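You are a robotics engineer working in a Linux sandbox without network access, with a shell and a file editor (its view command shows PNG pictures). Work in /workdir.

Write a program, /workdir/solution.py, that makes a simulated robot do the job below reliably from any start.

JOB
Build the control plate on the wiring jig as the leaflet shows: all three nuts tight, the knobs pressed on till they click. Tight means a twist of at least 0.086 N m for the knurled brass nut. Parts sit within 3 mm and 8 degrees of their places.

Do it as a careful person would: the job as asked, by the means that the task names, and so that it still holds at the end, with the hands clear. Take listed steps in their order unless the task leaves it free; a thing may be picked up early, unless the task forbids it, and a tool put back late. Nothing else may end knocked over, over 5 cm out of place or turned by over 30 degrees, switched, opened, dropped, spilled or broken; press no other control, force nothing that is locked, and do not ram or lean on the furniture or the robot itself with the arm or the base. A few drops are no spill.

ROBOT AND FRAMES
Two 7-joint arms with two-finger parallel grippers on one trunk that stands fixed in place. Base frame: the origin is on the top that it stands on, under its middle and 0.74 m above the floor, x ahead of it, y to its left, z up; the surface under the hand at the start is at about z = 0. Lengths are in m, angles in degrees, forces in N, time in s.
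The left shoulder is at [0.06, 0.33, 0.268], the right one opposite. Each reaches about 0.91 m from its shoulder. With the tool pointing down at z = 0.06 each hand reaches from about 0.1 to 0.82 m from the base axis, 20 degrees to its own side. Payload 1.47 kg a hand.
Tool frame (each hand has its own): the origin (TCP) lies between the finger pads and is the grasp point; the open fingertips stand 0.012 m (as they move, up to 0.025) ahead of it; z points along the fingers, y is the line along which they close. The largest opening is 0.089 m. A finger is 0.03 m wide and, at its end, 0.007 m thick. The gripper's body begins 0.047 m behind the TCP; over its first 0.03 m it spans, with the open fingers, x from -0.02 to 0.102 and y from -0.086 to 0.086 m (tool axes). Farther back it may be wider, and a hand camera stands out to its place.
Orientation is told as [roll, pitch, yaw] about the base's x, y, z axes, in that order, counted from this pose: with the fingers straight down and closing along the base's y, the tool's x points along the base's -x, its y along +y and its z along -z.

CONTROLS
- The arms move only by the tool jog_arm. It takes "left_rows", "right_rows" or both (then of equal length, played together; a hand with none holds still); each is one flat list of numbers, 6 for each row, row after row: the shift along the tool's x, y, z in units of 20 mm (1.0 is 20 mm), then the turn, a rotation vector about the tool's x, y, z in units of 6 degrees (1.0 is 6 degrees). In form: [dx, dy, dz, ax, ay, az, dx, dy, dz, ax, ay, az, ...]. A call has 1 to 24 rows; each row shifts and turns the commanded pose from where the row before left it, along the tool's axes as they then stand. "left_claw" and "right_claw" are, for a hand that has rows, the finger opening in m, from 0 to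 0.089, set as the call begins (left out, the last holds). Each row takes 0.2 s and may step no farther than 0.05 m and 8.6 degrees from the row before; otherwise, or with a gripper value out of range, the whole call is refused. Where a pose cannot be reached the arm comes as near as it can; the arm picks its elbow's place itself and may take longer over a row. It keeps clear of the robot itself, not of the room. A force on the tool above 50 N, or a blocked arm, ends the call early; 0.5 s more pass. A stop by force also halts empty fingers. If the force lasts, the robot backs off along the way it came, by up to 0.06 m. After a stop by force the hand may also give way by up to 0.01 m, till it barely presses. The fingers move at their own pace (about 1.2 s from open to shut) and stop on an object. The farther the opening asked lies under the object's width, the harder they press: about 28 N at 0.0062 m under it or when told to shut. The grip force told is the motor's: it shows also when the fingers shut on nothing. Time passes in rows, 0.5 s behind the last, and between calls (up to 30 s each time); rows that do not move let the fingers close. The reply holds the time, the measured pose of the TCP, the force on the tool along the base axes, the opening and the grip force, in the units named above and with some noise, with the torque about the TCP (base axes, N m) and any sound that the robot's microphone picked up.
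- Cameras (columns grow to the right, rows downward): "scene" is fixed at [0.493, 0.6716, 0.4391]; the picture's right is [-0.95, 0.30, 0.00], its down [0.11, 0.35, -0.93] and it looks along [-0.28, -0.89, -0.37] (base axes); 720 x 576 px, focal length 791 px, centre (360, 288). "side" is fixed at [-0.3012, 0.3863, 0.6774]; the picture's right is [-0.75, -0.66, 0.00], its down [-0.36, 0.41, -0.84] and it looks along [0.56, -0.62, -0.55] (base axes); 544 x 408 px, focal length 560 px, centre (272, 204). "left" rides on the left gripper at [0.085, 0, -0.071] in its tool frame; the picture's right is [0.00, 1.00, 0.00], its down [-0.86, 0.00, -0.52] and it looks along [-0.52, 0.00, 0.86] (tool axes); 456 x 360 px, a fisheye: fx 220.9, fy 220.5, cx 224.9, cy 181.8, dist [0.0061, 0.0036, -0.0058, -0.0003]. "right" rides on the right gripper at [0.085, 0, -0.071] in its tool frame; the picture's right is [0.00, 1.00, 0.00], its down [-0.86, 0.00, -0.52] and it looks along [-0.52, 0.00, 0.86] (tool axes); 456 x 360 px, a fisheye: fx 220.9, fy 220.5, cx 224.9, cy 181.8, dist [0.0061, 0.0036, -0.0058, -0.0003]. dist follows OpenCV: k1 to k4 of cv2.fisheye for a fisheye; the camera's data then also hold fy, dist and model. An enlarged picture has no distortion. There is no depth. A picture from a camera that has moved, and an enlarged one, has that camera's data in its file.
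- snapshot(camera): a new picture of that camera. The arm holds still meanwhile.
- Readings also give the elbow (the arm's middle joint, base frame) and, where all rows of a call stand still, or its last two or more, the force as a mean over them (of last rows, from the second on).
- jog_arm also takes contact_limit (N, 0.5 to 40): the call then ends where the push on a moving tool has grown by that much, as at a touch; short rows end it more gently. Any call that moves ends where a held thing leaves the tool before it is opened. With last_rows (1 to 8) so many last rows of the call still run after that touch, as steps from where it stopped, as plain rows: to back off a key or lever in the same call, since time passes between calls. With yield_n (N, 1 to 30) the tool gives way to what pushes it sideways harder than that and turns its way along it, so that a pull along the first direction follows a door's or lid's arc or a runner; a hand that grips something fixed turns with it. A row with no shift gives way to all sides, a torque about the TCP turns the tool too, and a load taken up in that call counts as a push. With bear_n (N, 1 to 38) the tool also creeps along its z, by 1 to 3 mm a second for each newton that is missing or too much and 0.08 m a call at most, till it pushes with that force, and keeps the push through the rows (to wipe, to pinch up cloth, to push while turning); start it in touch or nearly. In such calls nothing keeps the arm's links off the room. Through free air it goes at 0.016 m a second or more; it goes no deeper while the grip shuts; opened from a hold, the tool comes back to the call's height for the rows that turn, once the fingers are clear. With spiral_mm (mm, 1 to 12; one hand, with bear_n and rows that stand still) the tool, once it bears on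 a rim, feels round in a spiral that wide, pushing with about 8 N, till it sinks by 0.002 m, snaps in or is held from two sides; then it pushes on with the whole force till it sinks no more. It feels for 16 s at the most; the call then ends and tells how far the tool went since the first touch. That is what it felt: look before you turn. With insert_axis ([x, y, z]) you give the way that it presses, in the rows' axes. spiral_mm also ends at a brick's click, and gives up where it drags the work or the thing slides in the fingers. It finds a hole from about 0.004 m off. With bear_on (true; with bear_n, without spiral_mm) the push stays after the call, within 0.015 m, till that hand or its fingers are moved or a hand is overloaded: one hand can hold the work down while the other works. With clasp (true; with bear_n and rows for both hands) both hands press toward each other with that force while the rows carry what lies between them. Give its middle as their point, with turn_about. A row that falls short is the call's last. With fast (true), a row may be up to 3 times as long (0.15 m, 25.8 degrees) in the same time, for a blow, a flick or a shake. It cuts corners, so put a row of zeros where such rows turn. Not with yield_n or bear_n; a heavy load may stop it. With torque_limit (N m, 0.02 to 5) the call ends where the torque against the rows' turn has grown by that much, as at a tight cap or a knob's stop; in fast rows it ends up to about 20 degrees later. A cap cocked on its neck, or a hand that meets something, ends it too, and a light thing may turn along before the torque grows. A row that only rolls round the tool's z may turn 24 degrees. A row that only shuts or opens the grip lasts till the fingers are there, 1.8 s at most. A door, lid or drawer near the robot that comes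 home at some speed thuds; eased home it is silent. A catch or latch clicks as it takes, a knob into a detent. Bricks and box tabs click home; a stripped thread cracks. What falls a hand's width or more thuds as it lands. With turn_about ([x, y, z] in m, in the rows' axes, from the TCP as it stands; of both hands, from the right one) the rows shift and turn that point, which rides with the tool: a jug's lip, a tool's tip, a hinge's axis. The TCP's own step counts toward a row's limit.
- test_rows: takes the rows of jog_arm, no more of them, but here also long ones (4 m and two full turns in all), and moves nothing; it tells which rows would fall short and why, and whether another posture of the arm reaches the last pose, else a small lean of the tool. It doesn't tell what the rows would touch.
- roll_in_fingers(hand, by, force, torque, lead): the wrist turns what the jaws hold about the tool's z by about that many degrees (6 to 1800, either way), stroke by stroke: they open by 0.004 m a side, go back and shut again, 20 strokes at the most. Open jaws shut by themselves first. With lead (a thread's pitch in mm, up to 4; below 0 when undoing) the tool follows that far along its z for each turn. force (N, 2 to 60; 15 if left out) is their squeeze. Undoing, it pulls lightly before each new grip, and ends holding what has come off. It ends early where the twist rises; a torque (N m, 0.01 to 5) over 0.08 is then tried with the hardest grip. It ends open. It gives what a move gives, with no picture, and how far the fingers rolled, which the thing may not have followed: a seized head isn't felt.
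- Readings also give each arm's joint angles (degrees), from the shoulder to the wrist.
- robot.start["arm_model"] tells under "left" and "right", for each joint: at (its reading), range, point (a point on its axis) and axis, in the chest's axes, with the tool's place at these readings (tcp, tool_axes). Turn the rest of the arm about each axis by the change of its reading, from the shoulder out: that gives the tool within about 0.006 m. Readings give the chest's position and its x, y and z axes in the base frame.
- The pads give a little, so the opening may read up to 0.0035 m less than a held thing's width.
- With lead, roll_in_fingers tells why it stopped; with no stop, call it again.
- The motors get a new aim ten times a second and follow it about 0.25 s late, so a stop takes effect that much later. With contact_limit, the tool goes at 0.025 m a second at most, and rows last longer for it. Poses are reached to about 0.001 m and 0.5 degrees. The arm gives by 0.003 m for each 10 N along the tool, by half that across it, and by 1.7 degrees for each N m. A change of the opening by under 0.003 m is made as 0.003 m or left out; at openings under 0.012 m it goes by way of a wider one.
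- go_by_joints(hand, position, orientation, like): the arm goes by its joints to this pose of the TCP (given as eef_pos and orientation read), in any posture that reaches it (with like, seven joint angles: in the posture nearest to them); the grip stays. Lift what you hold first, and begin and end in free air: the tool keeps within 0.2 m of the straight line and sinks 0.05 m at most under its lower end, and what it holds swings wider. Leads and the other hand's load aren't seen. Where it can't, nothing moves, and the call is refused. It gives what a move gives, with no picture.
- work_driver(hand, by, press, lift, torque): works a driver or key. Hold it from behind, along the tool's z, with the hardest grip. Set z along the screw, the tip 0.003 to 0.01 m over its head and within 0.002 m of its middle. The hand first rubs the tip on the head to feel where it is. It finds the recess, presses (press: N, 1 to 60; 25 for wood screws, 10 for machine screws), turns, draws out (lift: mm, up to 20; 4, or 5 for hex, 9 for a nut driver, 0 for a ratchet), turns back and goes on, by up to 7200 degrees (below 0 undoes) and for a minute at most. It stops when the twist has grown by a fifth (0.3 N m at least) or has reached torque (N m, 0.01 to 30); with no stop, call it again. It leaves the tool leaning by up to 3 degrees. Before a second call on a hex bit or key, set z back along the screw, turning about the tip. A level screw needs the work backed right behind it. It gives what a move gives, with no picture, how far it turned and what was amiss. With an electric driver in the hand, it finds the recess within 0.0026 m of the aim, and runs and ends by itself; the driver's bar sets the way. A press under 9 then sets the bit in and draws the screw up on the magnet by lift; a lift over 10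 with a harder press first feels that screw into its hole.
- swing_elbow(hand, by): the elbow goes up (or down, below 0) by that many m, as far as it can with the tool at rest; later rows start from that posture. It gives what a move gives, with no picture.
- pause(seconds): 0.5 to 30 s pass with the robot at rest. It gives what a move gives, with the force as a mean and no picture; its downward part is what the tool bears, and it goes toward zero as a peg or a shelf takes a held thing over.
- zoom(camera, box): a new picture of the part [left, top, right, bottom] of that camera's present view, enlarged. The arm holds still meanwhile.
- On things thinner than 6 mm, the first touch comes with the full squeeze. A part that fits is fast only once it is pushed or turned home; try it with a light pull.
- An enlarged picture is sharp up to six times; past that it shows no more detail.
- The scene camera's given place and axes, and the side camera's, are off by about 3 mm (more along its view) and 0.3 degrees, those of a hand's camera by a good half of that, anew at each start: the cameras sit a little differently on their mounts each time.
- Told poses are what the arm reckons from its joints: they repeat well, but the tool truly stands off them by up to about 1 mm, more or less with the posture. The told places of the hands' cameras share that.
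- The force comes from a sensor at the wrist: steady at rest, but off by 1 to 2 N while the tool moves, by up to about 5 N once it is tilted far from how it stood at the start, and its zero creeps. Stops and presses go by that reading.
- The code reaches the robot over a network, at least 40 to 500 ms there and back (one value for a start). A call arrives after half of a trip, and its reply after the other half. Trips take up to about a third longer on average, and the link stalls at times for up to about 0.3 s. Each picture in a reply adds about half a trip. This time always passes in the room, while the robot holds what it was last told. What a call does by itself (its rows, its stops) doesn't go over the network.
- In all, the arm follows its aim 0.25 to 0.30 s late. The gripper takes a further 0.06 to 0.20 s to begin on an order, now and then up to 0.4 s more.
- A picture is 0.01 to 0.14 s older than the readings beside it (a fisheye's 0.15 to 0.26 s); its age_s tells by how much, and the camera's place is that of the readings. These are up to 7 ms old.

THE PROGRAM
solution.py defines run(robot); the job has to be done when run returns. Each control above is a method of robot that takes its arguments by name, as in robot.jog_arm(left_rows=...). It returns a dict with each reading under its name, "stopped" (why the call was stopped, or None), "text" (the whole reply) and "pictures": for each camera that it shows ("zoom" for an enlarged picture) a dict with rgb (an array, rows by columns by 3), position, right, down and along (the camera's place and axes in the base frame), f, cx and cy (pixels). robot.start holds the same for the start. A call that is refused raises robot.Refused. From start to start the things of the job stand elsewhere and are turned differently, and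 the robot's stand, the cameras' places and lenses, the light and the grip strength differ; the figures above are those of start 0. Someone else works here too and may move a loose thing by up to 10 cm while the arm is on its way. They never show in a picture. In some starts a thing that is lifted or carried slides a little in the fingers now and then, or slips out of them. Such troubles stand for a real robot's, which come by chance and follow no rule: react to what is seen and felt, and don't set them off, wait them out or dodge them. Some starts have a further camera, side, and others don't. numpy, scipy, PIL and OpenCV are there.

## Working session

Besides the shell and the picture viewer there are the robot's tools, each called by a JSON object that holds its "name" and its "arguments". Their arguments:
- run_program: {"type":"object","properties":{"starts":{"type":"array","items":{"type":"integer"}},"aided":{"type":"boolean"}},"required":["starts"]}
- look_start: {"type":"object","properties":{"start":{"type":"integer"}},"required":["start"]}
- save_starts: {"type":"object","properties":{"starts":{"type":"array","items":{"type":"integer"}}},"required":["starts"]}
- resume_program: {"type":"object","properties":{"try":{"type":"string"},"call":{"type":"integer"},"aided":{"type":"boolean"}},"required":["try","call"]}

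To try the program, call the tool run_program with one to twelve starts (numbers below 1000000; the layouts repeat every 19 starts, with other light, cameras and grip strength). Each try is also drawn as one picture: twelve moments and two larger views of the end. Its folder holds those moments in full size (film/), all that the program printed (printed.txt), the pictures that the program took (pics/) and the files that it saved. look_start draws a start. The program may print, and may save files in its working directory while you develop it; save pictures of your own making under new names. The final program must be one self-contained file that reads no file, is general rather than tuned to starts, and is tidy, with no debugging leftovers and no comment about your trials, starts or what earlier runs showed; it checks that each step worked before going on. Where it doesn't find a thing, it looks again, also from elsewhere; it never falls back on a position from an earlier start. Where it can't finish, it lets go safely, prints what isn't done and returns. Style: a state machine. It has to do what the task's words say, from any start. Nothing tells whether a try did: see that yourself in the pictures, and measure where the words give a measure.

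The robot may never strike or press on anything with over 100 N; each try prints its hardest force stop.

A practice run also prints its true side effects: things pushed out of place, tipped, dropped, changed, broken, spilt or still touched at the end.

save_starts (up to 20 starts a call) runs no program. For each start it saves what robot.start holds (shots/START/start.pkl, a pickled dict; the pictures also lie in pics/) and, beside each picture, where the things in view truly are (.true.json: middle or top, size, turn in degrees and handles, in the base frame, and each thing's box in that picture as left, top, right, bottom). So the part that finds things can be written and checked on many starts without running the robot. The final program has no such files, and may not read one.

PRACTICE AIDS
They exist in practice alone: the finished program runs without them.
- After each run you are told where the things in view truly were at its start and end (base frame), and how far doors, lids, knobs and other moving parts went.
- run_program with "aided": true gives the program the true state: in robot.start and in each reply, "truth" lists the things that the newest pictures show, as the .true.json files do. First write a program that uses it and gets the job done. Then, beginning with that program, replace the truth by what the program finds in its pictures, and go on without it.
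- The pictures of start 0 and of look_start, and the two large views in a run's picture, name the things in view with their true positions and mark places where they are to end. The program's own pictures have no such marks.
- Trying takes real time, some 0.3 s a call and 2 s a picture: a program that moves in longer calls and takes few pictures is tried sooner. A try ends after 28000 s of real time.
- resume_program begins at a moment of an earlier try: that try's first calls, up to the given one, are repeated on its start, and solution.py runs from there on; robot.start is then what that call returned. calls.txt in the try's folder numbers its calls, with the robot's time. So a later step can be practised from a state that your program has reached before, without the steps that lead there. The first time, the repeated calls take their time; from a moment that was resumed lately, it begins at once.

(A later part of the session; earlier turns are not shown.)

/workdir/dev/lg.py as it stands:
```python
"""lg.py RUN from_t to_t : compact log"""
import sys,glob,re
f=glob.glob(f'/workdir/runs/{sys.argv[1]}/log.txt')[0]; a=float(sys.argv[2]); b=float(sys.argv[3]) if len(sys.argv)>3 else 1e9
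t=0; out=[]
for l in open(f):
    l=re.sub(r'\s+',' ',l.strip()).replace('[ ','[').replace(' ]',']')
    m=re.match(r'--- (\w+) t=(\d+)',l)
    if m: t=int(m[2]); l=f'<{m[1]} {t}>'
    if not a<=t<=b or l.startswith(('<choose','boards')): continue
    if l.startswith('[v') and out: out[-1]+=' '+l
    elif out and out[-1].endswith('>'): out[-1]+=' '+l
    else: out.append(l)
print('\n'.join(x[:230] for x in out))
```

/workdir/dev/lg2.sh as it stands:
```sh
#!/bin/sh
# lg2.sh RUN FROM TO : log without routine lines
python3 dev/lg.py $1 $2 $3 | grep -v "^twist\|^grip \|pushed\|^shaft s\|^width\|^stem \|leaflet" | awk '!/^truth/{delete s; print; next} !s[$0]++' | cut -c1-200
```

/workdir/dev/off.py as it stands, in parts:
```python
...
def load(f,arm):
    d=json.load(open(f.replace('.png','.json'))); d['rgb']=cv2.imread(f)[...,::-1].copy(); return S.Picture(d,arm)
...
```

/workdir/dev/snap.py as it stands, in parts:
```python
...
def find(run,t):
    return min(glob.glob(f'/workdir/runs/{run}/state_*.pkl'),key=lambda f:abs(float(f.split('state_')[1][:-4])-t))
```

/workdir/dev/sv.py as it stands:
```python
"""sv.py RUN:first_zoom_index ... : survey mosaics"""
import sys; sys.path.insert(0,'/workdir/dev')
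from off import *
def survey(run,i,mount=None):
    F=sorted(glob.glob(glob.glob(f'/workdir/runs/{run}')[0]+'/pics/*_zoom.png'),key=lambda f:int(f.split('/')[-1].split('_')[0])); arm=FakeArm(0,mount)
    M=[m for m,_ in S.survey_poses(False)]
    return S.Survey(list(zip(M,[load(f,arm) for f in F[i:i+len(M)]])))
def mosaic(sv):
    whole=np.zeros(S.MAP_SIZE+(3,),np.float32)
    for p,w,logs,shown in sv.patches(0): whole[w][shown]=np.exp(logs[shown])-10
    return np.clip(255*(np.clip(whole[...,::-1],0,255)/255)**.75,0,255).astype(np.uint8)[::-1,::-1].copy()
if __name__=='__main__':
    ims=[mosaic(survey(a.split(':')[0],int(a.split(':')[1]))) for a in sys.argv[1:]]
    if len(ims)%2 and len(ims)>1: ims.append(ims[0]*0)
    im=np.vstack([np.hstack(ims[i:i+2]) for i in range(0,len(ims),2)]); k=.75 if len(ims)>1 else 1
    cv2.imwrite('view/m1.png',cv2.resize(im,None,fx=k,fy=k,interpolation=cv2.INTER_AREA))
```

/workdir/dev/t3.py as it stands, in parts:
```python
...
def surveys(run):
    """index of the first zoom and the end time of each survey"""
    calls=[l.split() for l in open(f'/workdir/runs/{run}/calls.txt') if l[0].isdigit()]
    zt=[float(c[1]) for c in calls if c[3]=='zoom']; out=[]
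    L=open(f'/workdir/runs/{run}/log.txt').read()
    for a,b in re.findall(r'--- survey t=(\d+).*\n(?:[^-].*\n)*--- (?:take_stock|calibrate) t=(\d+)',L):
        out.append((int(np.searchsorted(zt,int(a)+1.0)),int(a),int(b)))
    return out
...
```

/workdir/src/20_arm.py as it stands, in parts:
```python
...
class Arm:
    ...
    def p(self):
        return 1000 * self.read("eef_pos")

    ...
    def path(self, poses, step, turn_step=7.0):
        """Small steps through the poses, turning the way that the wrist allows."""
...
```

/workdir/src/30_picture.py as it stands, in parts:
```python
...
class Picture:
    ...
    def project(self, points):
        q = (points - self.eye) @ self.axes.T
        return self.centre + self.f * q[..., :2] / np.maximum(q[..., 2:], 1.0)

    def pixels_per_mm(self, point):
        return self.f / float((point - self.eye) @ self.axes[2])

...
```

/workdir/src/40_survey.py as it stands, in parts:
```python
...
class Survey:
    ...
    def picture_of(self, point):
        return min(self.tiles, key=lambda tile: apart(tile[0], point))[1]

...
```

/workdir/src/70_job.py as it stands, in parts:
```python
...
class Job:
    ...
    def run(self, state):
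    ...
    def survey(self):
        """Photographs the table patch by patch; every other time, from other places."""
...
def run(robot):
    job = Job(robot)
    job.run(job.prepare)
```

{"name": "run_program", "arguments": {"starts": [78,80,81,82,83,84,85,87,88,90,91,92]}}

```text
start 78: the program ran to its end; ended at 2773 s after 2038 calls; force stops 0; side effects: none; picture: runs/057_start78/film.png
truly, at the start (base frame, m): control pot middle [0.189, 0.064, 0.017], turned 96.0 degrees; control pot middle [0.28, 0.113, 0.017], turned -38.0 degrees; control pot middle [0.351, 0.098, 0.017], turned 17.0 degrees; control plate middle [0.401, -0.08, 0.015], turned -97.0 degrees; knurled brass nut middle [0.21, -0.218, 0.024], turned 62.0 degrees; black dome knob middle [0.415, -0.391, 0.009], turned 142.0 degrees; knurled brass nut middle [0.254, -0.242, 0.024], turned 62.0 degrees; black dome knob middle [0.168, -0.081, 0.009], turned -66.0 degrees; knurled brass nut middle [0.297, -0.266, 0.024], turned 62.0 degrees; black dome knob middle [0.422, 0.011, 0.009], turned 149.0 degrees; control plate leaflet middle [0.583, -0.059, 0.133], turned -91.0 degrees; knob board middle [0.24, -0.267, 0.013], turned -118.0 degrees; plate rest middle [0.401, -0.08, 0.007], turned -97.0 degrees; pole piece middle [0.394, 0.296, 0.021], turned -90.0 degrees; pole piece middle [0.362, 0.296, 0.021], turned -90.0 degrees; pole piece middle [0.33, 0.296, 0.021], turned -90.0 degrees
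truly, at the end (base frame, m): control pot middle [0.3, -0.025, 0.03], turned -91.0 degrees; control pot middle [0.3, -0.115, 0.03], turned -93.0 degrees; control pot middle [0.301, -0.07, 0.03], turned -91.0 degrees; control plate middle [0.306, -0.07, 0.028], turned -90.0 degrees; knurled brass nut middle [0.306, -0.071, 0.033], turned 78.0 degrees; black dome knob middle [0.415, -0.391, 0.009], turned 142.0 degrees; knurled brass nut middle [0.305, -0.025, 0.033], turned 75.0 degrees; black dome knob middle [0.168, -0.081, 0.009], turned -66.0 degrees; knurled brass nut middle [0.3, -0.16, 0.03], turned -14.0 degrees; black dome knob middle [0.422, 0.011, 0.009], turned 149.0 degrees; knob board middle [0.24, -0.267, 0.013], turned -118.0 degrees; plate rest middle [0.401, -0.08, 0.007], turned -97.0 degrees; control plate leaflet middle [0.583, -0.059, 0.133], turned -91.0 degrees
Trouble in fit_pot: test drop
Trouble in approach: the left arm was stopped: it fell short
Trouble in fit_pot: test drop
Trouble in fit_pot: the left arm was stopped: stopped in row 6 (left hand): the held thing left the tool; the commanded pose is now the measured one
Trouble in fit_nut: test drop
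Trouble in fit_nut: test drop
Trouble in fit_nut: test drop
Trouble in choose: no nut is in sight
Trouble in choose: no nut is in sight
Trouble in approach: the nut is not at [ 254. -242.   24.]
Trouble in approach: the nut is not at [ 299. -263.   24.]
Trouble in approach: the nut is not at [ 254. -242.   24.]
Trouble in choose: no nut is in sight
Trouble in approach: the nut is not at [ 255. -242.   24.]
Trouble in choose: no nut is in sight
Trouble in choose: no nut is in sight
Trouble in choose: no nut is in sight
Trouble in choose: no nut is in sight
Trouble in choose: no nut is in sight
Trouble in choose: no nut is in sight
Trouble in choose: no nut is in sight
Trouble in approach: the nut is not at [ 254. -242.   24.]
Trouble in choose: no nut is in sight
Trouble in approach: the nut is not at [ 254. -242.   24.]
Trouble in choose: no nut is in sight
Trouble in choose: no nut is in sight
Trouble in choose: no nut is in sight
Trouble in choose: no nut is in sight
Trouble in choose: no nut is in sight
Trouble in choose: no nut is in sight
Not done: 1 nuts not tight; 3 knobs not clicked

start 80: the program ran to its end; ended at 1865 s after 1259 calls; force stops 0; side effects: none; picture: runs/057_start80/film.png
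truly, at the start (base frame, m): control pot middle [0.268, 0.165, 0.017], turned -82.0 degrees; control pot middle [0.172, -0.018, 0.017], turned 83.0 degrees; control pot middle [0.248, -0.062, 0.017], turned 180.0 degrees; control plate middle [0.416, -0.038, 0.015], turned -104.0 degrees; knurled brass nut middle [0.281, -0.227, 0.024], turned 60.0 degrees; black dome knob middle [0.348, -0.315, 0.023], turned -63.0 degrees; knurled brass nut middle [0.324, -0.253, 0.024], turned 60.0 degrees; black dome knob middle [0.392, 0.097, 0.009], turned -61.0 degrees; knurled brass nut middle [0.368, -0.278, 0.024], turned 60.0 degrees; black dome knob middle [0.465, -0.33, 0.009], turned -113.0 degrees; control plate leaflet middle [0.584, -0.088, 0.133], turned -89.0 degrees; plate rest middle [0.416, -0.038, 0.007], turned -104.0 degrees; knob board middle [0.31, -0.277, 0.013], turned -120.0 degrees; pole piece middle [0.394, 0.296, 0.021], turned -90.0 degrees; pole piece middle [0.362, 0.296, 0.021], turned -90.0 degrees; pole piece middle [0.33, 0.296, 0.021], turned -90.0 degrees
truly, at the end (base frame, m): control pot middle [0.3, -0.115, 0.03], turned -93.0 degrees; control pot middle [0.3, -0.025, 0.03], turned -90.0 degrees; control pot middle [0.301, -0.07, 0.03], turned -90.0 degrees; control plate middle [0.305, -0.07, 0.028], turned -89.0 degrees; knurled brass nut middle [0.306, -0.07, 0.032], turned 74.0 degrees; black dome knob middle [0.306, -0.07, 0.046], turned -58.0 degrees; knurled brass nut middle [0.305, -0.115, 0.032], turned -2.0 degrees; black dome knob middle [0.305, -0.025, 0.046], turned -129.0 degrees; knurled brass nut middle [0.305, -0.025, 0.032], turned 127.0 degrees; black dome knob middle [0.305, -0.115, 0.046], turned -67.0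 degrees; plate rest middle [0.424, -0.038, 0.007], turned -98.0 degrees; control plate leaflet middle [0.584, -0.088, 0.133], turned -89.0 degrees; pole piece middle [0.298, 0.296, 0.021], turned -90.0 degrees; knob board middle [0.31, -0.277, 0.013], turned -120.0 degrees; pole piece middle [0.266, 0.296, 0.021], turned -90.0 degrees; pole piece middle [0.33, 0.296, 0.021], turned -90.0 degrees
Trouble in fit_pot: test drop
Trouble in approach: the pot is not at [249.   4.   7.]
Trouble in fit_plate: test drop
Trouble in fit_nut: test drop
Trouble in choose: no nut is in sight
Trouble in fit_knob: test drop
Trouble in fit_knob: test drop
The control plate is built.

start 81: the program ran to its end; ended at 2428 s after 1417 calls; force stops 0; side effects: none; picture: runs/057_start81/film.png
truly, at the start (base frame, m): control pot middle [0.154, -0.137, 0.017], turned 107.0 degrees; control pot middle [0.106, -0.025, 0.017], turned -54.0 degrees; control pot middle [0.224, -0.08, 0.017], turned 34.0 degrees; control plate middle [0.389, -0.02, 0.015], turned -92.0 degrees; knurled brass nut middle [0.318, -0.284, 0.024], turned 93.0 degrees; black dome knob middle [0.264, -0.354, 0.009], turned -102.0 degrees; knurled brass nut middle [0.368, -0.282, 0.024], turned 93.0 degrees; black dome knob middle [0.218, -0.009, 0.009], turned -177.0 degrees; knurled brass nut middle [0.418, -0.28, 0.024], turned 93.0 degrees; black dome knob middle [0.218, -0.325, 0.009], turned -79.0 degrees; plate rest middle [0.389, -0.02, 0.007], turned -92.0 degrees; control plate leaflet middle [0.614, -0.168, 0.133], turned -86.0 degrees; knob board middle [0.369, -0.31, 0.013], turned -87.0 degrees; pole piece middle [0.394, 0.296, 0.021], turned -90.0 degrees; pole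 piece middle [0.362, 0.296, 0.021], turned -90.0 degrees; pole piece middle [0.33, 0.296, 0.021], turned -90.0 degrees
truly, at the end (base frame, m): control pot middle [0.299, -0.025, 0.03], turned -89.0 degrees; control pot middle [0.301, -0.115, 0.03], turned -90.0 degrees; control pot middle [0.301, -0.07, 0.03], turned -88.0 degrees; control plate middle [0.305, -0.071, 0.028], turned -90.0 degrees; knurled brass nut middle [0.306, -0.07, 0.032], turned -116.0 degrees; black dome knob middle [0.304, -0.025, 0.046], turned -88.0 degrees; knurled brass nut middle [0.304, -0.025, 0.032], turned -26.0 degrees; black dome knob middle [0.306, -0.07, 0.046], turned -95.0 degrees; knurled brass nut middle [0.306, -0.115, 0.032], turned 103.0 degrees; black dome knob middle [0.306, -0.115, 0.046], turned 9.0 degrees; plate rest middle [0.389, -0.02, 0.007], turned -92.0 degrees; pole piece middle [0.298, 0.296, 0.021], turned -90.0 degrees; pole piece middle [0.266, 0.296, 0.021], turned -90.0 degrees; pole piece middle [0.33, 0.296, 0.021], turned -90.0 degrees; pole piece middle [0.362, 0.296, 0.021], turned -90.0 degrees; pole piece middle [0.394, 0.296, 0.021], turned -90.0 degrees
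Trouble in fit_pot: the left arm was stopped: stopped in row 10 (left hand): the held thing left the tool; the commanded pose is now the measured one
Trouble in fit_pot: test drop
Trouble in fit_pot: test drop
Trouble in fit_nut: test drop
Trouble in fit_nut: test drop
Trouble in fit_knob: test drop
Trouble in fit_knob: test drop
The control plate is built.

start 82: the program ran to its end; ended at 1619 s after 1164 calls; force stops 0; side effects: none; picture: runs/057_start82/film.png
truly, at the start (base frame, m): control pot middle [0.285, 0.074, 0.017], turned 142.0 degrees; control pot middle [0.364, -0.004, 0.017], turned 34.0 degrees; control pot middle [0.305, 0.18, 0.017], turned -45.0 degrees; control plate middle [0.441, -0.017, 0.015], turned -94.0 degrees; knurled brass nut middle [0.302, -0.305, 0.024], turned 115.0 degrees; black dome knob middle [0.476, -0.144, 0.009], turned -98.0 degrees; knurled brass nut middle [0.347, -0.284, 0.024], turned 115.0 degrees; black dome knob middle [0.199, -0.231, 0.009], turned 141.0 degrees; knurled brass nut middle [0.392, -0.263, 0.024], turned 115.0 degrees; black dome knob middle [0.372, -0.083, 0.009], turned -41.0 degrees; control plate leaflet middle [0.606, -0.095, 0.133], turned -89.0 degrees; plate rest middle [0.441, -0.017, 0.007], turned -94.0 degrees; knob board middle [0.359, -0.309, 0.013], turned -65.0 degrees; pole piece middle [0.394, 0.296, 0.021], turned -90.0 degrees; pole piece middle [0.362, 0.296, 0.021], turned -90.0 degrees; pole piece middle [0.33, 0.296, 0.021], turned -90.0 degrees
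truly, at the end (base frame, m): control pot middle [0.299, -0.07, 0.03], turned -92.0 degrees; control pot middle [0.299, -0.025, 0.03], turned -91.0 degrees; control pot middle [0.3, -0.115, 0.03], turned -90.0 degrees; control plate middle [0.304, -0.07, 0.028], turned -89.0 degrees; knurled brass nut middle [0.305, -0.115, 0.032], turned 59.0 degrees; black dome knob middle [0.304, -0.025, 0.046], turned -136.0 degrees; knurled brass nut middle [0.304, -0.025, 0.032], turned 1.0 degrees; black dome knob middle [0.305, -0.115, 0.046], turned 127.0 degrees; knurled brass nut middle [0.304, -0.071, 0.032], turned 94.0 degrees; black dome knob middle [0.304, -0.071, 0.046], turned -115.0 degrees; plate rest middle [0.441, -0.017, 0.007], turned -93.0 degrees; control plate leaflet middle [0.606, -0.095, 0.133], turned -89.0 degrees; pole piece middle [0.298, 0.296, 0.021], turned -90.0 degrees; pole piece middle [0.266, 0.296, 0.021], turned -90.0 degrees; pole piece middle [0.33, 0.296, 0.021], turned -90.0 degrees; pole piece middle [0.362, 0.296, 0.021], turned -90.0 degrees
Trouble in fit_pot: test drop
Trouble in fit_pot: test drop
Trouble in fit_nut: test drop
Trouble in fit_nut: test drop
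Trouble in fit_knob: test drop
The control plate is built.

start 83: the program ran to its end; ended at 2107 s after 1424 calls; force stops 1, the hardest at 50 N; side effects: none; picture: runs/057_start83/film.png
truly, at the start (base frame, m): control pot middle [0.314, -0.038, 0.017], turned 76.0 degrees; control pot middle [0.16, 0.06, 0.017], turned 48.0 degrees; control pot middle [0.155, -0.166, 0.017], turned -120.0 degrees; control plate middle [0.339, -0.189, 0.015], turned -96.0 degrees; knurled brass nut middle [0.208, -0.36, 0.024], turned 90.0 degrees; black dome knob middle [0.329, -0.285, 0.009], turned -100.0 degrees; knurled brass nut middle [0.258, -0.36, 0.024], turned 90.0 degrees; black dome knob middle [0.18, -0.236, 0.009], turned -1.0 degrees; knurled brass nut middle [0.308, -0.36, 0.024], turned 90.0 degrees; black dome knob middle [0.426, -0.313, 0.009], turned -71.0 degrees; knob board middle [0.258, -0.388, 0.013], turned -90.0 degrees; control plate leaflet middle [0.566, -0.22, 0.133], turned -89.0 degrees; plate rest middle [0.339, -0.189, 0.007], turned -96.0 degrees; pole piece middle [0.344, 0.196, 0.021], turned -90.0 degrees; pole piece middle [0.312, 0.196, 0.021], turned -90.0 degrees; pole piece middle [0.28, 0.196, 0.021], turned -90.0 degrees
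truly, at the end (base frame, m): control pot middle [0.25, -0.17, 0.03], turned -93.0 degrees; control pot middle [0.249, -0.215, 0.03], turned -93.0 degrees; control pot middle [0.249, -0.125, 0.03], turned -93.0 degrees; control plate middle [0.255, -0.171, 0.028], turned -90.0 degrees; knurled brass nut middle [0.254, -0.125, 0.032], turned -7.0 degrees; black dome knob middle [0.255, -0.171, 0.046], turned 79.0 degrees; knurled brass nut middle [0.255, -0.171, 0.032], turned 90.0 degrees; black dome knob middle [0.254, -0.125, 0.046], turned -71.0 degrees; knurled brass nut middle [0.254, -0.216, 0.032], turned 58.0 degrees; black dome knob middle [0.254, -0.216, 0.046], turned -11.0 degrees; pole piece middle [0.28, 0.196, 0.021], turned -90.0 degrees; pole piece middle [0.312, 0.196, 0.021], turned -90.0 degrees; pole piece middle [0.248, 0.196, 0.021], turned -90.0 degrees; pole piece middle [0.344, 0.196, 0.021], turned -90.0 degrees; pole piece middle [0.216, 0.196, 0.021], turned -90.0 degrees; plate rest middle [0.338, -0.188, 0.007], turned -96.0 degrees
Trouble in fit_pot: test drop
Trouble in fit_pot: test drop
Trouble in fit_nut: test drop
Trouble in fit_knob: test drop
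Trouble in press: the knob did not click
Trouble in fit_knob: test drop
The control plate is built.

start 84: the program ran to its end; ended at 3375 s after 1831 calls; force stops 0; side effects: none; picture: runs/057_start84/film.png
truly, at the start (base frame, m): control pot middle [0.216, -0.17, 0.017], turned -13.0 degrees; control pot middle [0.356, 0.189, 0.017], turned -131.0 degrees; control pot middle [0.409, -0.169, 0.017], turned -66.0 degrees; control plate middle [0.416, 0.009, 0.015], turned -77.0 degrees; knurled brass nut middle [0.332, -0.265, 0.024], turned 80.0 degrees; black dome knob middle [0.241, -0.357, 0.009], turned -157.0 degrees; knurled brass nut middle [0.381, -0.274, 0.024], turned 80.0 degrees; black dome knob middle [0.255, -0.02, 0.009], turned 41.0 degrees; knurled brass nut middle [0.431, -0.283, 0.024], turned 80.0 degrees; black dome knob middle [0.491, -0.249, 0.009], turned -27.0 degrees; control plate leaflet middle [0.623, -0.058, 0.133], turned -90.0 degrees; plate rest middle [0.416, 0.009, 0.007], turned -77.0 degrees; knob board middle [0.376, -0.301, 0.013], turned -100.0 degrees; pole piece middle [0.394, 0.296, 0.021], turned -90.0 degrees; pole piece middle [0.362, 0.296, 0.021], turned -90.0 degrees; pole piece middle [0.33, 0.296, 0.021], turned -90.0 degrees
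truly, at the end (base frame, m): control pot middle [0.3, -0.025, 0.03], turned -92.0 degrees; control pot middle [0.299, -0.115, 0.03], turned -90.0 degrees; control pot middle [0.3, -0.07, 0.03], turned -90.0 degrees; control plate middle [0.305, -0.07, 0.028], turned -91.0 degrees; knurled brass nut middle [0.305, -0.071, 0.032], turned 55.0 degrees; black dome knob middle [0.304, -0.115, 0.046], turned -113.0 degrees; knurled brass nut middle [0.305, -0.026, 0.032], turned 20.0 degrees; black dome knob middle [0.305, -0.071, 0.046], turned -50.0 degrees; knurled brass nut middle [0.304, -0.115, 0.032], turned -71.0 degrees; black dome knob middle [0.305, -0.026, 0.046], turned -115.0 degrees; plate rest middle [0.415, 0.009, 0.007], turned -77.0 degrees; control plate leaflet middle [0.623, -0.058, 0.133], turned -90.0 degrees; pole piece middle [0.298, 0.296, 0.021], turned -90.0 degrees; pole piece middle [0.266, 0.296, 0.021], turned -90.0 degrees; pole piece middle [0.33, 0.296, 0.021], turned -90.0 degrees; pole piece middle [0.362, 0.296, 0.021], turned -90.0 degrees
Trouble in fit_pot: test drop
Trouble in fit_pot: test drop
Trouble in fit_pot: test drop
Trouble in fit_plate: test drop
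Trouble in fit_nut: test drop
Trouble in fit_nut: test drop
Trouble in fit_knob: test drop
The control plate is built.

start 85: the program ran to its end; ended at 4095 s after 2579 calls; force stops 0; side effects: none; picture: runs/057_start85/film.png
truly, at the start (base frame, m): control pot middle [0.379, 0.071, 0.017], turned 33.0 degrees; control pot middle [0.038, -0.108, 0.017], turned -110.0 degrees; control pot middle [0.192, -0.279, 0.017], turned -154.0 degrees; control plate middle [0.392, -0.138, 0.015], turned -98.0 degrees; knurled brass nut middle [0.336, -0.373, 0.024], turned 86.0 degrees; black dome knob middle [0.419, -0.441, 0.023], turned 4.0 degrees; knurled brass nut middle [0.386, -0.377, 0.024], turned 86.0 degrees; black dome knob middle [0.326, -0.282, 0.009], turned -163.0 degrees; knurled brass nut middle [0.436, -0.38, 0.024], turned 86.0 degrees; black dome knob middle [0.238, -0.41, 0.009], turned -159.0 degrees; control plate leaflet middle [0.591, -0.099, 0.133], turned -88.0 degrees; plate rest middle [0.392, -0.138, 0.007], turned -98.0 degrees; knob board middle [0.384, -0.405, 0.013], turned -94.0 degrees; pole piece middle [0.394, 0.196, 0.021], turned -90.0 degrees; pole piece middle [0.362, 0.196, 0.021], turned -90.0 degrees; pole piece middle [0.33, 0.196, 0.021], turned -90.0 degrees
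truly, at the end (base frame, m): control pot middle [0.297, -0.17, 0.03], turned -89.0 degrees; control pot middle [0.297, -0.125, 0.03], turned -90.0 degrees; control pot middle [0.297, -0.215, 0.03], turned -89.0 degrees; control plate middle [0.302, -0.17, 0.028], turned -90.0 degrees; knurled brass nut middle [0.302, -0.17, 0.037], turned 93.0 degrees; black dome knob middle [0.419, -0.441, 0.023], turned 4.0 degrees; knurled brass nut middle [0.303, -0.168, 0.043], turned 160.0 degrees; black dome knob middle [0.326, -0.282, 0.009], turned -163.0 degrees; knurled brass nut middle [0.436, -0.38, 0.024], turned 86.0 degrees; black dome knob middle [0.238, -0.41, 0.009], turned -159.0 degrees; plate rest middle [0.393, -0.138, 0.007], turned -98.0 degrees; knob board middle [0.384, -0.405, 0.013], turned -94.0 degrees; control plate leaflet middle [0.591, -0.099, 0.133], turned -88.0 degrees; pole piece middle [0.298, 0.196, 0.021], turned -90.0 degrees; pole piece middle [0.33, 0.196, 0.021], turned -90.0 degrees; pole piece middle [0.266, 0.196, 0.021], turned -90.0 degrees
Trouble in fit_pot: test drop
Trouble in fit_pot: test drop
Trouble in fit_pot: test drop
Trouble in fit_plate: test drop
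Trouble in fit_nut: test drop
Trouble in fit_nut: the pot's stem is not in sight
Trouble in fit_nut: the pot's stem is not in sight
Trouble in fit_nut: the pot's stem is not in sight
Trouble in fit_nut: the pot's stem is not in sight
Trouble in fit_nut: the left arm was stopped: stopped in row 10 (left hand): the held thing left the tool; the commanded pose is now the measured one
Trouble in fit_nut: the pot's stem is not in sight
Trouble in fit_nut: the pot's stem is not in sight
Trouble in fit_nut: the pot's stem is not in sight
Trouble in fit_nut: the pot's stem is not in sight
Trouble in fit_nut: the pot's stem is not in sight
Trouble in tighten: the nut is not on its stem
Trouble in fit_nut: the pot's stem is not in sight
Trouble in tighten: the nut is not on its stem
Trouble in fit_nut: the pot's stem is not in sight
Trouble in tighten: the nut is not on its stem
Trouble in fit_nut: the left arm was stopped: stopped in row 6 (left hand): the held thing left the tool; the commanded pose is now the measured one
Trouble in fit_nut: the pot's stem is not in sight
Trouble in tighten: the nut is not on its stem
Trouble in fit_nut: the pot's stem is not in sight
Trouble in fit_nut: the pot's stem is not in sight
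Trouble in set_down: the left arm was stopped: stopped in row 17 (left hand): the held thing left the tool; the commanded pose is now the measured one
Trouble in fit_nut: the pot's stem is not in sight
Trouble in fit_nut: the pot's stem is not in sight
Trouble in fit_nut: the left arm was stopped: stopped in row 8 (left hand): the held thing left the tool; the commanded pose is now the measured one
Trouble in fit_nut: the pot's stem is not in sight
Not done: 3 nuts not tight; 3 knobs not clicked

start 87: the program ran to its end; ended at 3581 s after 2306 calls; force stops 2, the hardest at 63 N; side effects: none; picture: runs/057_start87/film.png
truly, at the start (base frame, m): control pot middle [0.139, -0.075, 0.017], turned -179.0 degrees; control pot middle [0.255, 0.007, 0.017], turned 103.0 degrees; control pot middle [0.304, 0.178, 0.017], turned 70.0 degrees; control plate middle [0.355, -0.063, 0.015], turned -77.0 degrees; knurled brass nut middle [0.226, -0.271, 0.024], turned 90.0 degrees; black dome knob middle [0.295, -0.315, 0.023], turned 70.0 degrees; knurled brass nut middle [0.276, -0.271, 0.024], turned 90.0 degrees; black dome knob middle [0.372, 0.082, 0.009], turned 163.0 degrees; knurled brass nut middle [0.326, -0.271, 0.024], turned 90.0 degrees; black dome knob middle [0.334, -0.422, 0.009], turned 34.0 degrees; control plate leaflet middle [0.571, -0.057, 0.133], turned -92.0 degrees; plate rest middle [0.355, -0.063, 0.007], turned -77.0 degrees; knob board middle [0.276, -0.299, 0.013], turned -90.0 degrees; pole piece middle [0.344, 0.246, 0.021], turned -90.0 degrees; pole piece middle [0.312, 0.246, 0.021], turned -90.0 degrees
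truly, at the end (base frame, m): control pot middle [0.249, -0.12, 0.03], turned -92.0 degrees; control pot middle [0.25, -0.075, 0.03], turned -89.0 degrees; control pot middle [0.249, -0.165, 0.03], turned -91.0 degrees; control plate middle [0.255, -0.12, 0.028], turned -91.0 degrees; knurled brass nut middle [0.255, -0.075, 0.032], turned -76.0 degrees; black dome knob middle [0.254, -0.121, 0.046], turned 54.0 degrees; knurled brass nut middle [0.254, -0.121, 0.032], turned 87.0 degrees; black dome knob middle [0.255, -0.075, 0.046], turned 1.0 degrees; knurled brass nut middle [0.254, -0.165, 0.032], turned -44.0 degrees; black dome knob middle [0.254, -0.165, 0.046], turned 109.0 degrees; plate rest middle [0.363, -0.055, 0.007], turned -69.0 degrees; control plate leaflet middle [0.571, -0.057, 0.133], turned -92.0 degrees; pole piece middle [0.28, 0.246, 0.021], turned -90.0 degrees; pole piece middle [0.312, 0.246, 0.021], turned -90.0 degrees; pole piece middle [0.248, 0.246, 0.021], turned -90.0 degrees; pole piece middle [0.344, 0.246, 0.021], turned -90.0 degrees
Trouble in fit_pot: test drop
Trouble in fit_pot: the left arm was stopped: stopped in row 8 (left hand): the held thing left the tool; the commanded pose is now the measured one
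Trouble in approach: the pot is not at [253. -76.  29.]
Trouble in fit_pot: the left arm was stopped: it fell short
Trouble in fit_pot: the left arm was stopped: stopped in row 2 (left hand): the force on the tool passed its limit at 63 N (the readings are from after the stop); the commanded pose is now the measured one
Trouble in fit_pot: the left arm was stopped: stopped in row 2 (left hand): the force on the tool passed its limit at 50 N (the readings are from after the stop); the commanded pose is now the measured one
Trouble in fit_pot: the left arm was stopped: it fell short
Trouble in fit_pot: test drop
Trouble in approach: the pot is not at [261. -95.  43.]
Trouble in approach: the pot is not at [261. -97.  43.]
Trouble in choose: no pot is in sight
Trouble in approach: the pot is not at [ 375. -130.   29.]
Trouble in choose: no pot is in sight
Trouble in approach: the pot is not at [261. -97.  43.]
Trouble in choose: no pot is in sight
Trouble in approach: the pot is not at [261. -98.  42.]
Trouble in fit_plate: test drop
Trouble in fit_nut: test drop
Trouble in fit_nut: test drop
Trouble in fit_nut: the pot's stem is not in sight
Trouble in fit_knob: test drop
The control plate is built.

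start 88: the program ran to its end; ended at 4147 s after 2400 calls; force stops 1, the hardest at 56 N; side effects: none; picture: runs/057_start88/film.png
truly, at the start (base frame, m): control pot middle [0.325, 0.09, 0.017], turned 7.0 degrees; control pot middle [0.383, 0.102, 0.017], turned -142.0 degrees; control pot middle [0.125, -0.127, 0.017], turned -35.0 degrees; control plate middle [0.346, -0.091, 0.015], turned -92.0 degrees; knurled brass nut middle [0.265, -0.302, 0.024], turned 118.0 degrees; black dome knob middle [0.306, -0.069, 0.009], turned -67.0 degrees; knurled brass nut middle [0.309, -0.279, 0.024], turned 118.0 degrees; black dome knob middle [0.186, -0.331, 0.009], turned -110.0 degrees; knurled brass nut middle [0.353, -0.256, 0.024], turned 118.0 degrees; black dome knob middle [0.271, -0.245, 0.009], turned -172.0 degrees; control plate leaflet middle [0.542, -0.022, 0.133], turned -89.0 degrees; knob board middle [0.322, -0.304, 0.013], turned -62.0 degrees; plate rest middle [0.346, -0.091, 0.007], turned -92.0 degrees
truly, at the end (base frame, m): control pot middle [0.251, -0.025, 0.03], turned -92.0 degrees; control pot middle [0.251, -0.115, 0.03], turned -93.0 degrees; control pot middle [0.251, -0.07, 0.03], turned -93.0 degrees; control plate middle [0.255, -0.07, 0.028], turned -90.0 degrees; knurled brass nut middle [0.256, -0.116, 0.033], turned -5.0 degrees; black dome knob middle [0.264, -0.099, 0.039], turned 107.0 degrees; knurled brass nut middle [0.256, -0.025, 0.032], turned 0.0 degrees; black dome knob middle [0.256, -0.025, 0.046], turned 39.0 degrees; knurled brass nut middle [0.256, -0.07, 0.033], turned 124.0 degrees; black dome knob middle [0.256, -0.07, 0.046], turned -158.0 degrees; plate rest middle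 [0.346, -0.091, 0.007], turned -92.0 degrees; control plate leaflet middle [0.542, -0.022, 0.133], turned -89.0 degrees; knob board middle [0.322, -0.304, 0.013], turned -62.0 degrees; pole piece middle [0.248, 0.296, 0.021], turned -90.0 degrees; pole piece middle [0.28, 0.296, 0.021], turned -90.0 degrees; pole piece middle [0.216, 0.296, 0.021], turned -90.0 degrees
Trouble in fit_pot: test drop
Trouble in fit_pot: test drop
Trouble in fit_pot: the left arm was stopped: it fell short
Trouble in set_down: the left arm was stopped: stopped in row 2 (left hand): the force on the tool passed its limit at 56 N (the readings are from after the stop); the commanded pose is now the measured one
Trouble in fit_pot: test drop
Trouble in fit_plate: test drop
Trouble in fit_nut: test drop
Trouble in fit_nut: test drop
Trouble in fit_knob: test drop
Trouble in fit_knob: test drop
Trouble in choose: no knob is in sight
Trouble in choose: no knob is in sight
Trouble in choose: no knob is in sight
Trouble in choose: no knob is in sight
Trouble in choose: no knob is in sight
Trouble in choose: no knob is in sight
Trouble in approach: there is no way to take the knob at [482. 294.   9.]
Trouble in choose: no knob is in sight
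Trouble in choose: no knob is in sight
Trouble in choose: no knob is in sight
Trouble in choose: no knob is in sight
Trouble in choose: no knob is in sight
Trouble in approach: there is no way to take the knob at [482. 294.  10.]
Trouble in choose: no knob is in sight
Trouble in choose: no knob is in sight
Trouble in choose: no knob is in sight
Trouble in choose: no knob is in sight
Trouble in choose: no knob is in sight
Trouble in choose: no knob is in sight
Trouble in choose: no knob is in sight
Not done: 1 knobs not clicked

start 90: the program ran to its end; ended at 1903 s after 1124 calls; force stops 0; side effects: none; picture: runs/057_start90/film.png
truly, at the start (base frame, m): control pot middle [0.392, 0.105, 0.017], turned -90.0 degrees; control pot middle [0.229, -0.143, 0.017], turned 153.0 degrees; control pot middle [0.241, 0.186, 0.017], turned 141.0 degrees; control plate middle [0.418, -0.083, 0.015], turned -88.0 degrees; knurled brass nut middle [0.23, -0.295, 0.024], turned 94.0 degrees; black dome knob middle [0.499, -0.182, 0.009], turned 41.0 degrees; knurled brass nut middle [0.279, -0.292, 0.024], turned 94.0 degrees; black dome knob middle [0.493, -0.089, 0.009], turned 3.0 degrees; knurled brass nut middle [0.329, -0.288, 0.024], turned 94.0 degrees; black dome knob middle [0.45, -0.315, 0.009], turned 112.0 degrees; control plate leaflet middle [0.628, -0.061, 0.133], turned -89.0 degrees; plate rest middle [0.418, -0.083, 0.007], turned -88.0 degrees; knob board middle [0.281, -0.319, 0.013], turned -86.0 degrees; pole piece middle [0.394, 0.296, 0.021], turned -90.0 degrees; pole piece middle [0.362, 0.296, 0.021], turned -90.0 degrees; pole piece middle [0.33, 0.296, 0.021], turned -90.0 degrees
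truly, at the end (base frame, m): control pot middle [0.3, -0.025, 0.03], turned -93.0 degrees; control pot middle [0.301, -0.07, 0.03], turned -92.0 degrees; control pot middle [0.3, -0.115, 0.03], turned -93.0 degrees; control plate middle [0.305, -0.07, 0.028], turned -90.0 degrees; knurled brass nut middle [0.305, -0.115, 0.033], turned -41.0 degrees; black dome knob middle [0.305, -0.115, 0.046], turned 144.0 degrees; knurled brass nut middle [0.305, -0.026, 0.033], turned -25.0 degrees; black dome knob middle [0.306, -0.071, 0.046], turned 2.0 degrees; knurled brass nut middle [0.306, -0.071, 0.033], turned -175.0 degrees; black dome knob middle [0.305, -0.026, 0.046], turned 143.0 degrees; plate rest middle [0.418, -0.083, 0.007], turned -88.0 degrees; pole piece middle [0.298, 0.296, 0.021], turned -90.0 degrees; pole piece middle [0.266, 0.296, 0.021], turned -90.0 degrees; pole piece middle [0.33, 0.296, 0.021], turned -90.0 degrees; control plate leaflet middle [0.628, -0.061, 0.133], turned -89.0 degrees; pole piece middle [0.362, 0.296, 0.021], turned -90.0 degrees
Trouble in fit_plate: test drop
Trouble in fit_nut: test drop
Trouble in fit_knob: test drop
Trouble in approach: there is no way to take the knob at [532. 293.   9.]
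Trouble in choose: no knob is in sight
The control plate is built.

start 91: the program ran to its end; ended at 2639 s after 1514 calls; force stops 0; side effects: none; picture: runs/057_start91/film.png
truly, at the start (base frame, m): control pot middle [0.316, 0.084, 0.017], turned -82.0 degrees; control pot middle [0.092, 0.018, 0.017], turned 70.0 degrees; control pot middle [0.33, 0.175, 0.017], turned 27.0 degrees; control plate middle [0.381, -0.039, 0.015], turned -82.0 degrees; knurled brass nut middle [0.217, -0.306, 0.024], turned 94.0 degrees; black dome knob middle [0.378, -0.039, 0.026], turned 160.0 degrees; knurled brass nut middle [0.267, -0.303, 0.024], turned 94.0 degrees; black dome knob middle [0.124, -0.217, 0.009], turned 147.0 degrees; knurled brass nut middle [0.317, -0.3, 0.024], turned 94.0 degrees; black dome knob middle [0.407, -0.269, 0.009], turned -127.0 degrees; control plate leaflet middle [0.541, -0.038, 0.133], turned -89.0 degrees; knob board middle [0.269, -0.331, 0.013], turned -86.0 degrees; plate rest middle [0.381, -0.039, 0.007], turned -82.0 degrees; pole piece middle [0.344, 0.246, 0.021], turned -90.0 degrees; pole piece middle [0.312, 0.246, 0.021], turned -90.0 degrees; pole piece middle [0.28, 0.246, 0.021], turned -90.0 degrees
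truly, at the end (base frame, m): control pot middle [0.249, -0.121, 0.03], turned -91.0 degrees; control pot middle [0.249, -0.165, 0.03], turned -91.0 degrees; control pot middle [0.249, -0.075, 0.03], turned -91.0 degrees; control plate middle [0.255, -0.12, 0.028], turned -90.0 degrees; knurled brass nut middle [0.254, -0.165, 0.032], turned -37.0 degrees; black dome knob middle [0.254, -0.075, 0.046], turned -109.0 degrees; knurled brass nut middle [0.254, -0.121, 0.032], turned 77.0 degrees; black dome knob middle [0.254, -0.165, 0.046], turned -61.0 degrees; knurled brass nut middle [0.254, -0.075, 0.032], turned -25.0 degrees; black dome knob middle [0.254, -0.121, 0.046], turned -112.0 degrees; plate rest middle [0.382, -0.039, 0.007], turned -82.0 degrees; control plate leaflet middle [0.541, -0.038, 0.133], turned -89.0 degrees; pole piece middle [0.28, 0.246, 0.021], turned -90.0 degrees; pole piece middle [0.312, 0.246, 0.021], turned -90.0 degrees; pole piece middle [0.248, 0.246, 0.021], turned -90.0 degrees; pole piece middle [0.344, 0.246, 0.021], turned -90.0 degrees
Trouble in fit_pot: test drop
Trouble in fit_nut: test drop
Trouble in fit_nut: test drop
Trouble in fit_knob: test drop
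The control plate is built.

start 92: the program ran to its end; ended at 3918 s after 2306 calls; force stops 0; side effects: none; picture: runs/057_start92/film.png
truly, at the start (base frame, m): control pot middle [0.247, -0.045, 0.017], turned 133.0 degrees; control pot middle [0.25, 0.14, 0.017], turned -149.0 degrees; control pot middle [0.468, 0.052, 0.017], turned 97.0 degrees; control plate middle [0.397, -0.038, 0.015], turned -94.0 degrees; knurled brass nut middle [0.336, -0.25, 0.024], turned 62.0 degrees; black dome knob middle [0.33, -0.184, 0.009], turned -59.0 degrees; knurled brass nut middle [0.38, -0.273, 0.024], turned 62.0 degrees; black dome knob middle [0.35, -0.405, 0.009], turned -28.0 degrees; knurled brass nut middle [0.424, -0.296, 0.024], turned 62.0 degrees; black dome knob middle [0.274, -0.181, 0.009], turned 86.0 degrees; control plate leaflet middle [0.619, -0.07, 0.133], turned -90.0 degrees; knob board middle [0.367, -0.298, 0.013], turned -118.0 degrees; plate rest middle [0.397, -0.037, 0.007], turned -94.0 degrees; pole piece middle [0.394, 0.296, 0.021], turned -90.0 degrees; pole piece middle [0.362, 0.296, 0.021], turned -90.0 degrees; pole piece middle [0.33, 0.296, 0.021], turned -90.0 degrees
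truly, at the end (base frame, m): control pot middle [0.3, -0.07, 0.03], turned -93.0 degrees; control pot middle [0.3, -0.115, 0.03], turned -93.0 degrees; control pot middle [0.299, -0.025, 0.03], turned -94.0 degrees; control plate middle [0.305, -0.071, 0.028], turned -89.0 degrees; knurled brass nut middle [0.175, 0.02, 0.008], turned 150.0 degrees; black dome knob middle [0.186, -0.072, 0.009], turned -138.0 degrees; knurled brass nut middle [0.305, -0.07, 0.033], turned 134.0 degrees; black dome knob middle [0.35, -0.405, 0.009], turned -28.0 degrees; knurled brass nut middle [0.304, -0.026, 0.033], turned 14.0 degrees; black dome knob middle [0.274, -0.181, 0.009], turned 86.0 degrees; plate rest middle [0.42, -0.028, 0.007], turned -81.0 degrees; knob board middle [0.367, -0.298, 0.013], turned -118.0 degrees; control plate leaflet middle [0.619, -0.07, 0.133], turned -90.0 degrees
Trouble in fit_plate: test drop
Trouble in approach: the pot is not at [295. -28.  35.]
Trouble in approach: the plate is not at [318. -70.  48.]
Trouble in approach: the pot is not at [296. -28.  36.]
Trouble in approach: the plate is not at [316. -70.  48.]
Trouble in fit_nut: test drop
Trouble in fit_nut: test drop
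Trouble in set_down: the left arm was stopped: it fell short
Trouble in choose: no nut is in sight
Trouble in choose: no nut is in sight
Trouble in choose: no nut is in sight
Trouble in choose: no nut is in sight
Trouble in choose: no nut is in sight
Trouble in choose: no nut is in sight
Trouble in approach: the nut is not at [ 423. -293.   24.]
Trouble in choose: no nut is in sight
Trouble in choose: no nut is in sight
Trouble in choose: no nut is in sight
Trouble in choose: no nut is in sight
Trouble in choose: no nut is in sight
Trouble in choose: no nut is in sight
Trouble in choose: no nut is in sight
Trouble in choose: no nut is in sight
Trouble in choose: no nut is in sight
Trouble in choose: no nut is in sight
Trouble in choose: no nut is in sight
Trouble in choose: no nut is in sight
Not done: 1 nuts not tight; 3 knobs not clicked
```

```bash
cd /workdir; cat dev/t3.py | head -40; cat dev/t11.py; cat dev/idx.py; for r in 78 92; do sh dev/lg2.sh 057_start$r 0 5000 | grep -n "DROP\|TROUBLE" | tail -26 | head -9| cut -c1-160; done
```

```text
import sys,time; sys.path.insert(0,'/workdir/dev')
from sv import *
import snap,re
def surveys(run):
    """index of the first zoom and the end time of each survey"""
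    calls=[l.split() for l in open(f'/workdir/runs/{run}/calls.txt') if l[0].isdigit()]
    zt=[float(c[1]) for c in calls if c[3]=='zoom']; out=[]
    L=open(f'/workdir/runs/{run}/log.txt').read()
    for a,b in re.findall(r'--- survey t=(\d+).*\n(?:[^-].*\n)*--- (?:take_stock|calibrate) t=(\d+)',L):
        out.append((int(np.searchsorted(zt,int(a)+1.0)),int(a),int(b)))
    return out
if __name__=='__main__':
    print(surveys(sys.argv[1]))
"""t11.py RUN:id:id.. : recognise on look pictures of small parts"""
import sys,time,os,re; sys.path.insert(0,'/workdir/dev')
from t3 import *
import idx
S.log=lambda *a:None
ims=[]
for run in sys.argv[1:]:
    run,*only=run.split(':'); V=idx.index(run)['views']; t=0; T={}; O={}; op=19
    for l in open(f'/workdir/runs/{run}/log.txt'):
        if l.startswith('--- approach'): t=float(l.split('t=')[1].split()[0])
        if l.startswith('grasp '): op=float(l.split('open ')[1].split()[0])
        m=re.search(r'\[v(\d+)\]',l)
        if m: T[int(m[1])]=t; O[int(m[1])]=op
    for n,(z,line) in V.items():
        if not line.startswith('look') or line.startswith('look plate') or only and str(n) not in only: continue
        job,_=snap.load(vars(S),None,snap.find(run,T[n])); b=job.bench; kind=line.split()[1]
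        g=[np.fromstring(x,sep=' ') for x in re.findall(r'\[([^\]]*)\]',line)]; was=g[0]-g[1]
        th=min((x for x in b.loose if x.kind==kind),key=lambda x:S.apart(x.middle,was)); th.body=th.body.shifted(was-th.middle); pic=load(z,FakeArm(O[n],job.left.mount)); t0=time.time()
        seen=b.recognise(th,pic,12); old=float(line.split('lean ')[1].split()[0])
        if only or abs(old-seen.body.lean)>12 or np.linalg.norm(seen.middle-g[0])>1.5:
            print(run,n,kind,seen.middle,'lean',round(seen.body.lean),'floor',seen.floor,round(seen.score,2),'| was',old,g[0],line.split()[-1]); sys.stdout.flush()
            im=draw(pic,seen.body); cv2.putText(im,f'{run} {n}',(4,18),0,.6,(0,0,255),2); ims.append(cv2.resize(im,(300,300)))
while len(ims)%4: ims.append(ims[0]*0)
if ims: cv2.imwrite('/workdir/view/m1.png',np.vstack([np.hstack(ims[i:i+4]) for i in range(0,len(ims),4)]))
"""Maps overlays to the zoom pictures they were drawn on, and to their log lines."""
import glob,cv2,numpy as np,re,os,pickle
def index(run):
    d=f'/workdir/runs/{run}'; c=d+'/idx.pkl'
    if os.path.exists(c): return pickle.load(open(c,'rb'))
    Z=sorted(glob.glob(d+'/pics/*_zoom.png')); small=np.array([cv2.resize(cv2.imread(z),(32,32),interpolation=cv2.INTER_AREA).astype(float) for z in Z])
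    L=open(d+'/log.txt').read().splitlines(); out={}
    for f in sorted(glob.glob(d+'/v*.jpg')):
        n=int(os.path.basename(f)[1:4]); s=cv2.resize(cv2.imread(f),(32,32),interpolation=cv2.INTER_AREA).astype(float)
        k=np.median(abs(small-s).reshape(len(Z),-1),1)+0.2*np.mean(abs(small-s).reshape(len(Z),-1),1)
        i=[j for j,l in enumerate(L) if f'[v{n:03d}]' in l][0]
        out[n]=(Z[int(k.argmin())],L[i-1].strip())
    if not any(l.startswith('jig ') for l in L): return dict(views=out)
    jig=[l for l in L if l.startswith('jig ')][-1]
    g=re.findall(r'\[([^\]]*)\]',jig); mount=np.r_[np.fromstring(g[2],sep=' '),np.radians(np.fromstring(g[3],sep=' '))]
    r=dict(views=out,mount=mount,jig=np.fromstring(g[0],sep=' '),jigyaw=float(re.search(r'\] (-?[\d.]+) s',jig)[1]))
    pickle.dump(r,open(c,'wb')); return r
161:TROUBLE in fit_nut: test drop
185:<fit_nut 1118> DROP ('nut', 1) at [303.4 -156.5 68.] row 14/20
186:TROUBLE in fit_nut: test drop
194:TROUBLE in choose: no nut is in sight
202:TROUBLE in choose: no nut is in sight
213:TROUBLE in approach: the nut is not at [254. -242. 24.]
224:TROUBLE in approach: the nut is not at [299. -263. 24.]
235:TROUBLE in approach: the nut is not at [254. -242. 24.]
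243:TROUBLE in choose: no nut is in sight
107:TROUBLE in approach: the pot is not at [296. -28. 36.]
123:TROUBLE in approach: the plate is not at [316. -70. 48.]
209:<fit_nut 1380> DROP ('nut', 0) at [331.2 -222. 68.] row 3/15
210:TROUBLE in fit_nut: test drop
245:<fit_nut 1816> DROP ('nut', 1) at [320.6 -167.7 68.] row 3/8
246:TROUBLE in fit_nut: test drop
284:TROUBLE in set_down: the left arm was stopped: it fell short
293:TROUBLE in choose: no nut is in sight
301:TROUBLE in choose: no nut is in sight
```

```bash
cd /workdir; cat > dev/at.py <<'E'
"""at.py RUN:TIME:x,y,z[:n] ... : crops around a point from the n surveys that end after this time"""
import sys; sys.path.insert(0,'/workdir/dev')
from t3 import *
def after(run,t): return [s for s in surveys(run) if s[2]>=t]
def job_at(run,t): return snap.load(vars(S),None,snap.find(run,t))[0]
def crop(pic,p,r=40,size=300,im=None):
    u=pic.project(p[None])[0]; k=size/(2*r*pic.pixels_per_mm(p))
    return cv2.warpAffine(pic.rgb[...,::-1] if im is None else im,np.array([[k,0,size/2-k*u[0]],[0,k,size/2-k*u[1]]]),(size,size),flags=cv2.INTER_CUBIC)
def grid(ims,c=4):
    while len(ims)%c: ims.append(ims[0]*0)
    cv2.imwrite('/workdir/view/m1.png',np.vstack([np.hstack(ims[i:i+c]) for i in range(0,len(ims),c)]))
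if __name__=='__main__':
    ims=[]
    for a in sys.argv[1:]:
        run,t,p,*n=a.split(':'); p=np.array(p.split(','),float)
        for i,t0,t1 in after(run,float(t))[:int(n[0]) if n else 2]:
            sv=survey(run,i,job_at(run,t1).left.mount); im=crop(sv.picture_of(p),p); cv2.putText(im,f'{run[4:]} {t1}',(4,16),0,.55,(0,0,255),2); ims.append(im)
    grid(ims)
E
sh dev/lg2.sh 057_start92 1816 2420 | grep -v "seated? \|^knob\|^boards\|posture\|rest" | cut -c1-170;  sh dev/lg2.sh 057_start88 0 5000 | grep "DROP\|TROUBLE" | head -12 | cut -c1-120;  sh dev/lg2.sh 057_start85 0 5000 | grep "DROP" | cut -c1-120
```

```text
<fit_nut 1816> DROP ('nut', 1) at [320.6 -167.7 68.] row 3/8
TROUBLE in fit_nut: test drop
<recover 1822> shaft s0.29
nut upright 0 [326.8 -201.1 3.] yaw 0 floor 0 s0.87
<approach 1882> grasp left knob [339.1 -165.5 52.2] yaw 137 tilt 0 open 28.54024529942803 cost 4.3 slide None
look knob lean 91 to -42 [330.8 -159.4 31.1] moved [-1. -0.7 -0.1] yaw 137 floor 22 s0.85 [v082]
grasp left knob [338.1 -166.1 52.1] yaw 138 tilt 0 open 28.540200429751273 cost 4.0 slide None
<take 1917> at grasp off [0.4 0.1 -0.1]
<set_down 1929> set down at [183.7 -76.3 4.6] lean 31 touch True
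<recover 1941> shaft s0.29
nut upright 0 [327. -201.4 3.] yaw 0 floor 0 s0.86
<approach 2001> grasp left nut [327. -201.4 26.6] yaw 105 tilt 0 open 25.66482880970625 cost 0.3 slide None
look nut lean 0 to 0 [326.2 -201.5 3.] moved [-0.8 -0.1 0.] yaw 0 floor 0 s0.90 [v084]
grasp left nut [326.2 -201.5 26.6] yaw 105 tilt 0 open 25.66482880970625 cost 0.0 slide None
<take 2032> at grasp off [-0.4 -0.4 0.2]
<fit_nut 2051> held [-1.1 0.3 26.8] moved [-0.6 0.3 -0.] lean 2.1 yaw -14.9 s0.94 [v085]
lowered to 31.0 touch False off [-0.1 -0.2]
<tighten 2073> shaft s0.80
<take_off 2271> width 16.0
<set_down 2285> set down at [438.8 119.1 5.7] lean 180 touch True
<approach 2298> grasp left nut [425.3 122.8 26.9] yaw 165 tilt 60.0 open 25.779768293442338 cost 0.1 slide None
look nut lean 0 to 0 [438.7 118.3 3.] moved [-0.1 -0.9 -0.] yaw 0 floor 0 s0.90 [v089]
grasp left nut [425.1 121.9 26.9] yaw 165 tilt 60.0 open 25.664828809706226 cost 0.0 slide None
<take 2308> at grasp off [-0.3 -1. -1.2]
<set_down 2325> move None [168.3 -125.1 108.6] [142.8 -150.1 48.1] 0
TROUBLE in set_down: the left arm was stopped: it fell short
<recover 2348> <set_down 2349> set down at [178. 17.8 11.5] lean 100 touch True
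<fit_pot 146> DROP ('pot', 0) at [141.3 -118.5 52.] row 2/12
TROUBLE in fit_pot: test drop
<fit_pot 321> DROP ('pot', -1) at [255.9 -25.6 94.] row 16/16
TROUBLE in fit_pot: test drop
TROUBLE in fit_pot: the left arm was stopped: it fell short
TROUBLE in set_down: the left arm was stopped: stopped in row 2 (left hand): the force on the tool passed its limit at 5
<fit_pot 596> DROP ('pot', 1) at [354.4 66.1 52.] row 2/17
TROUBLE in fit_pot: test drop
<fit_plate 854> DROP ('plate', 0) at [332.8 -95.5 60.] row 2/9
TROUBLE in fit_plate: test drop
<fit_nut 1121> DROP ('nut', 0) at [262.6 -83. 86.] row 15/17
TROUBLE in fit_nut: test drop
<fit_pot 119> DROP ('pot', 0) at [325.7 -100.3 70.] row 14/20
<fit_pot 285> DROP ('pot', -1) at [306.1 -123.8 70.] row 21/22
<fit_pot 671> DROP ('pot', 1) at [309.5 -200. 76.] row 33/36
<fit_plate 871> DROP ('plate', 0) at [306.2 -168.8 84.] row 9/9
<fit_nut 1006> DROP ('nut', 0) at [306.2 -168.8 86.] row 15/16
```

```bash
cd /workdir; sh dev/lg2.sh 057_start88 0 5000 | grep "DROP" | tail -2| cut -c1-120; python3 dev/at.py 057_start78:1120:300,-160,30:4 057_start92:2400:175,20,8:4 057_start88:2700:264,-99,39:2 057_start85:1010:302,-170,37:2
```

```text
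<fit_knob 1918> DROP ('knob', 0) at [342.4 99.3 42.] row 5/26
<fit_knob 2311> DROP ('knob', 1) at [270. -89.9 96.] row 14/17
```

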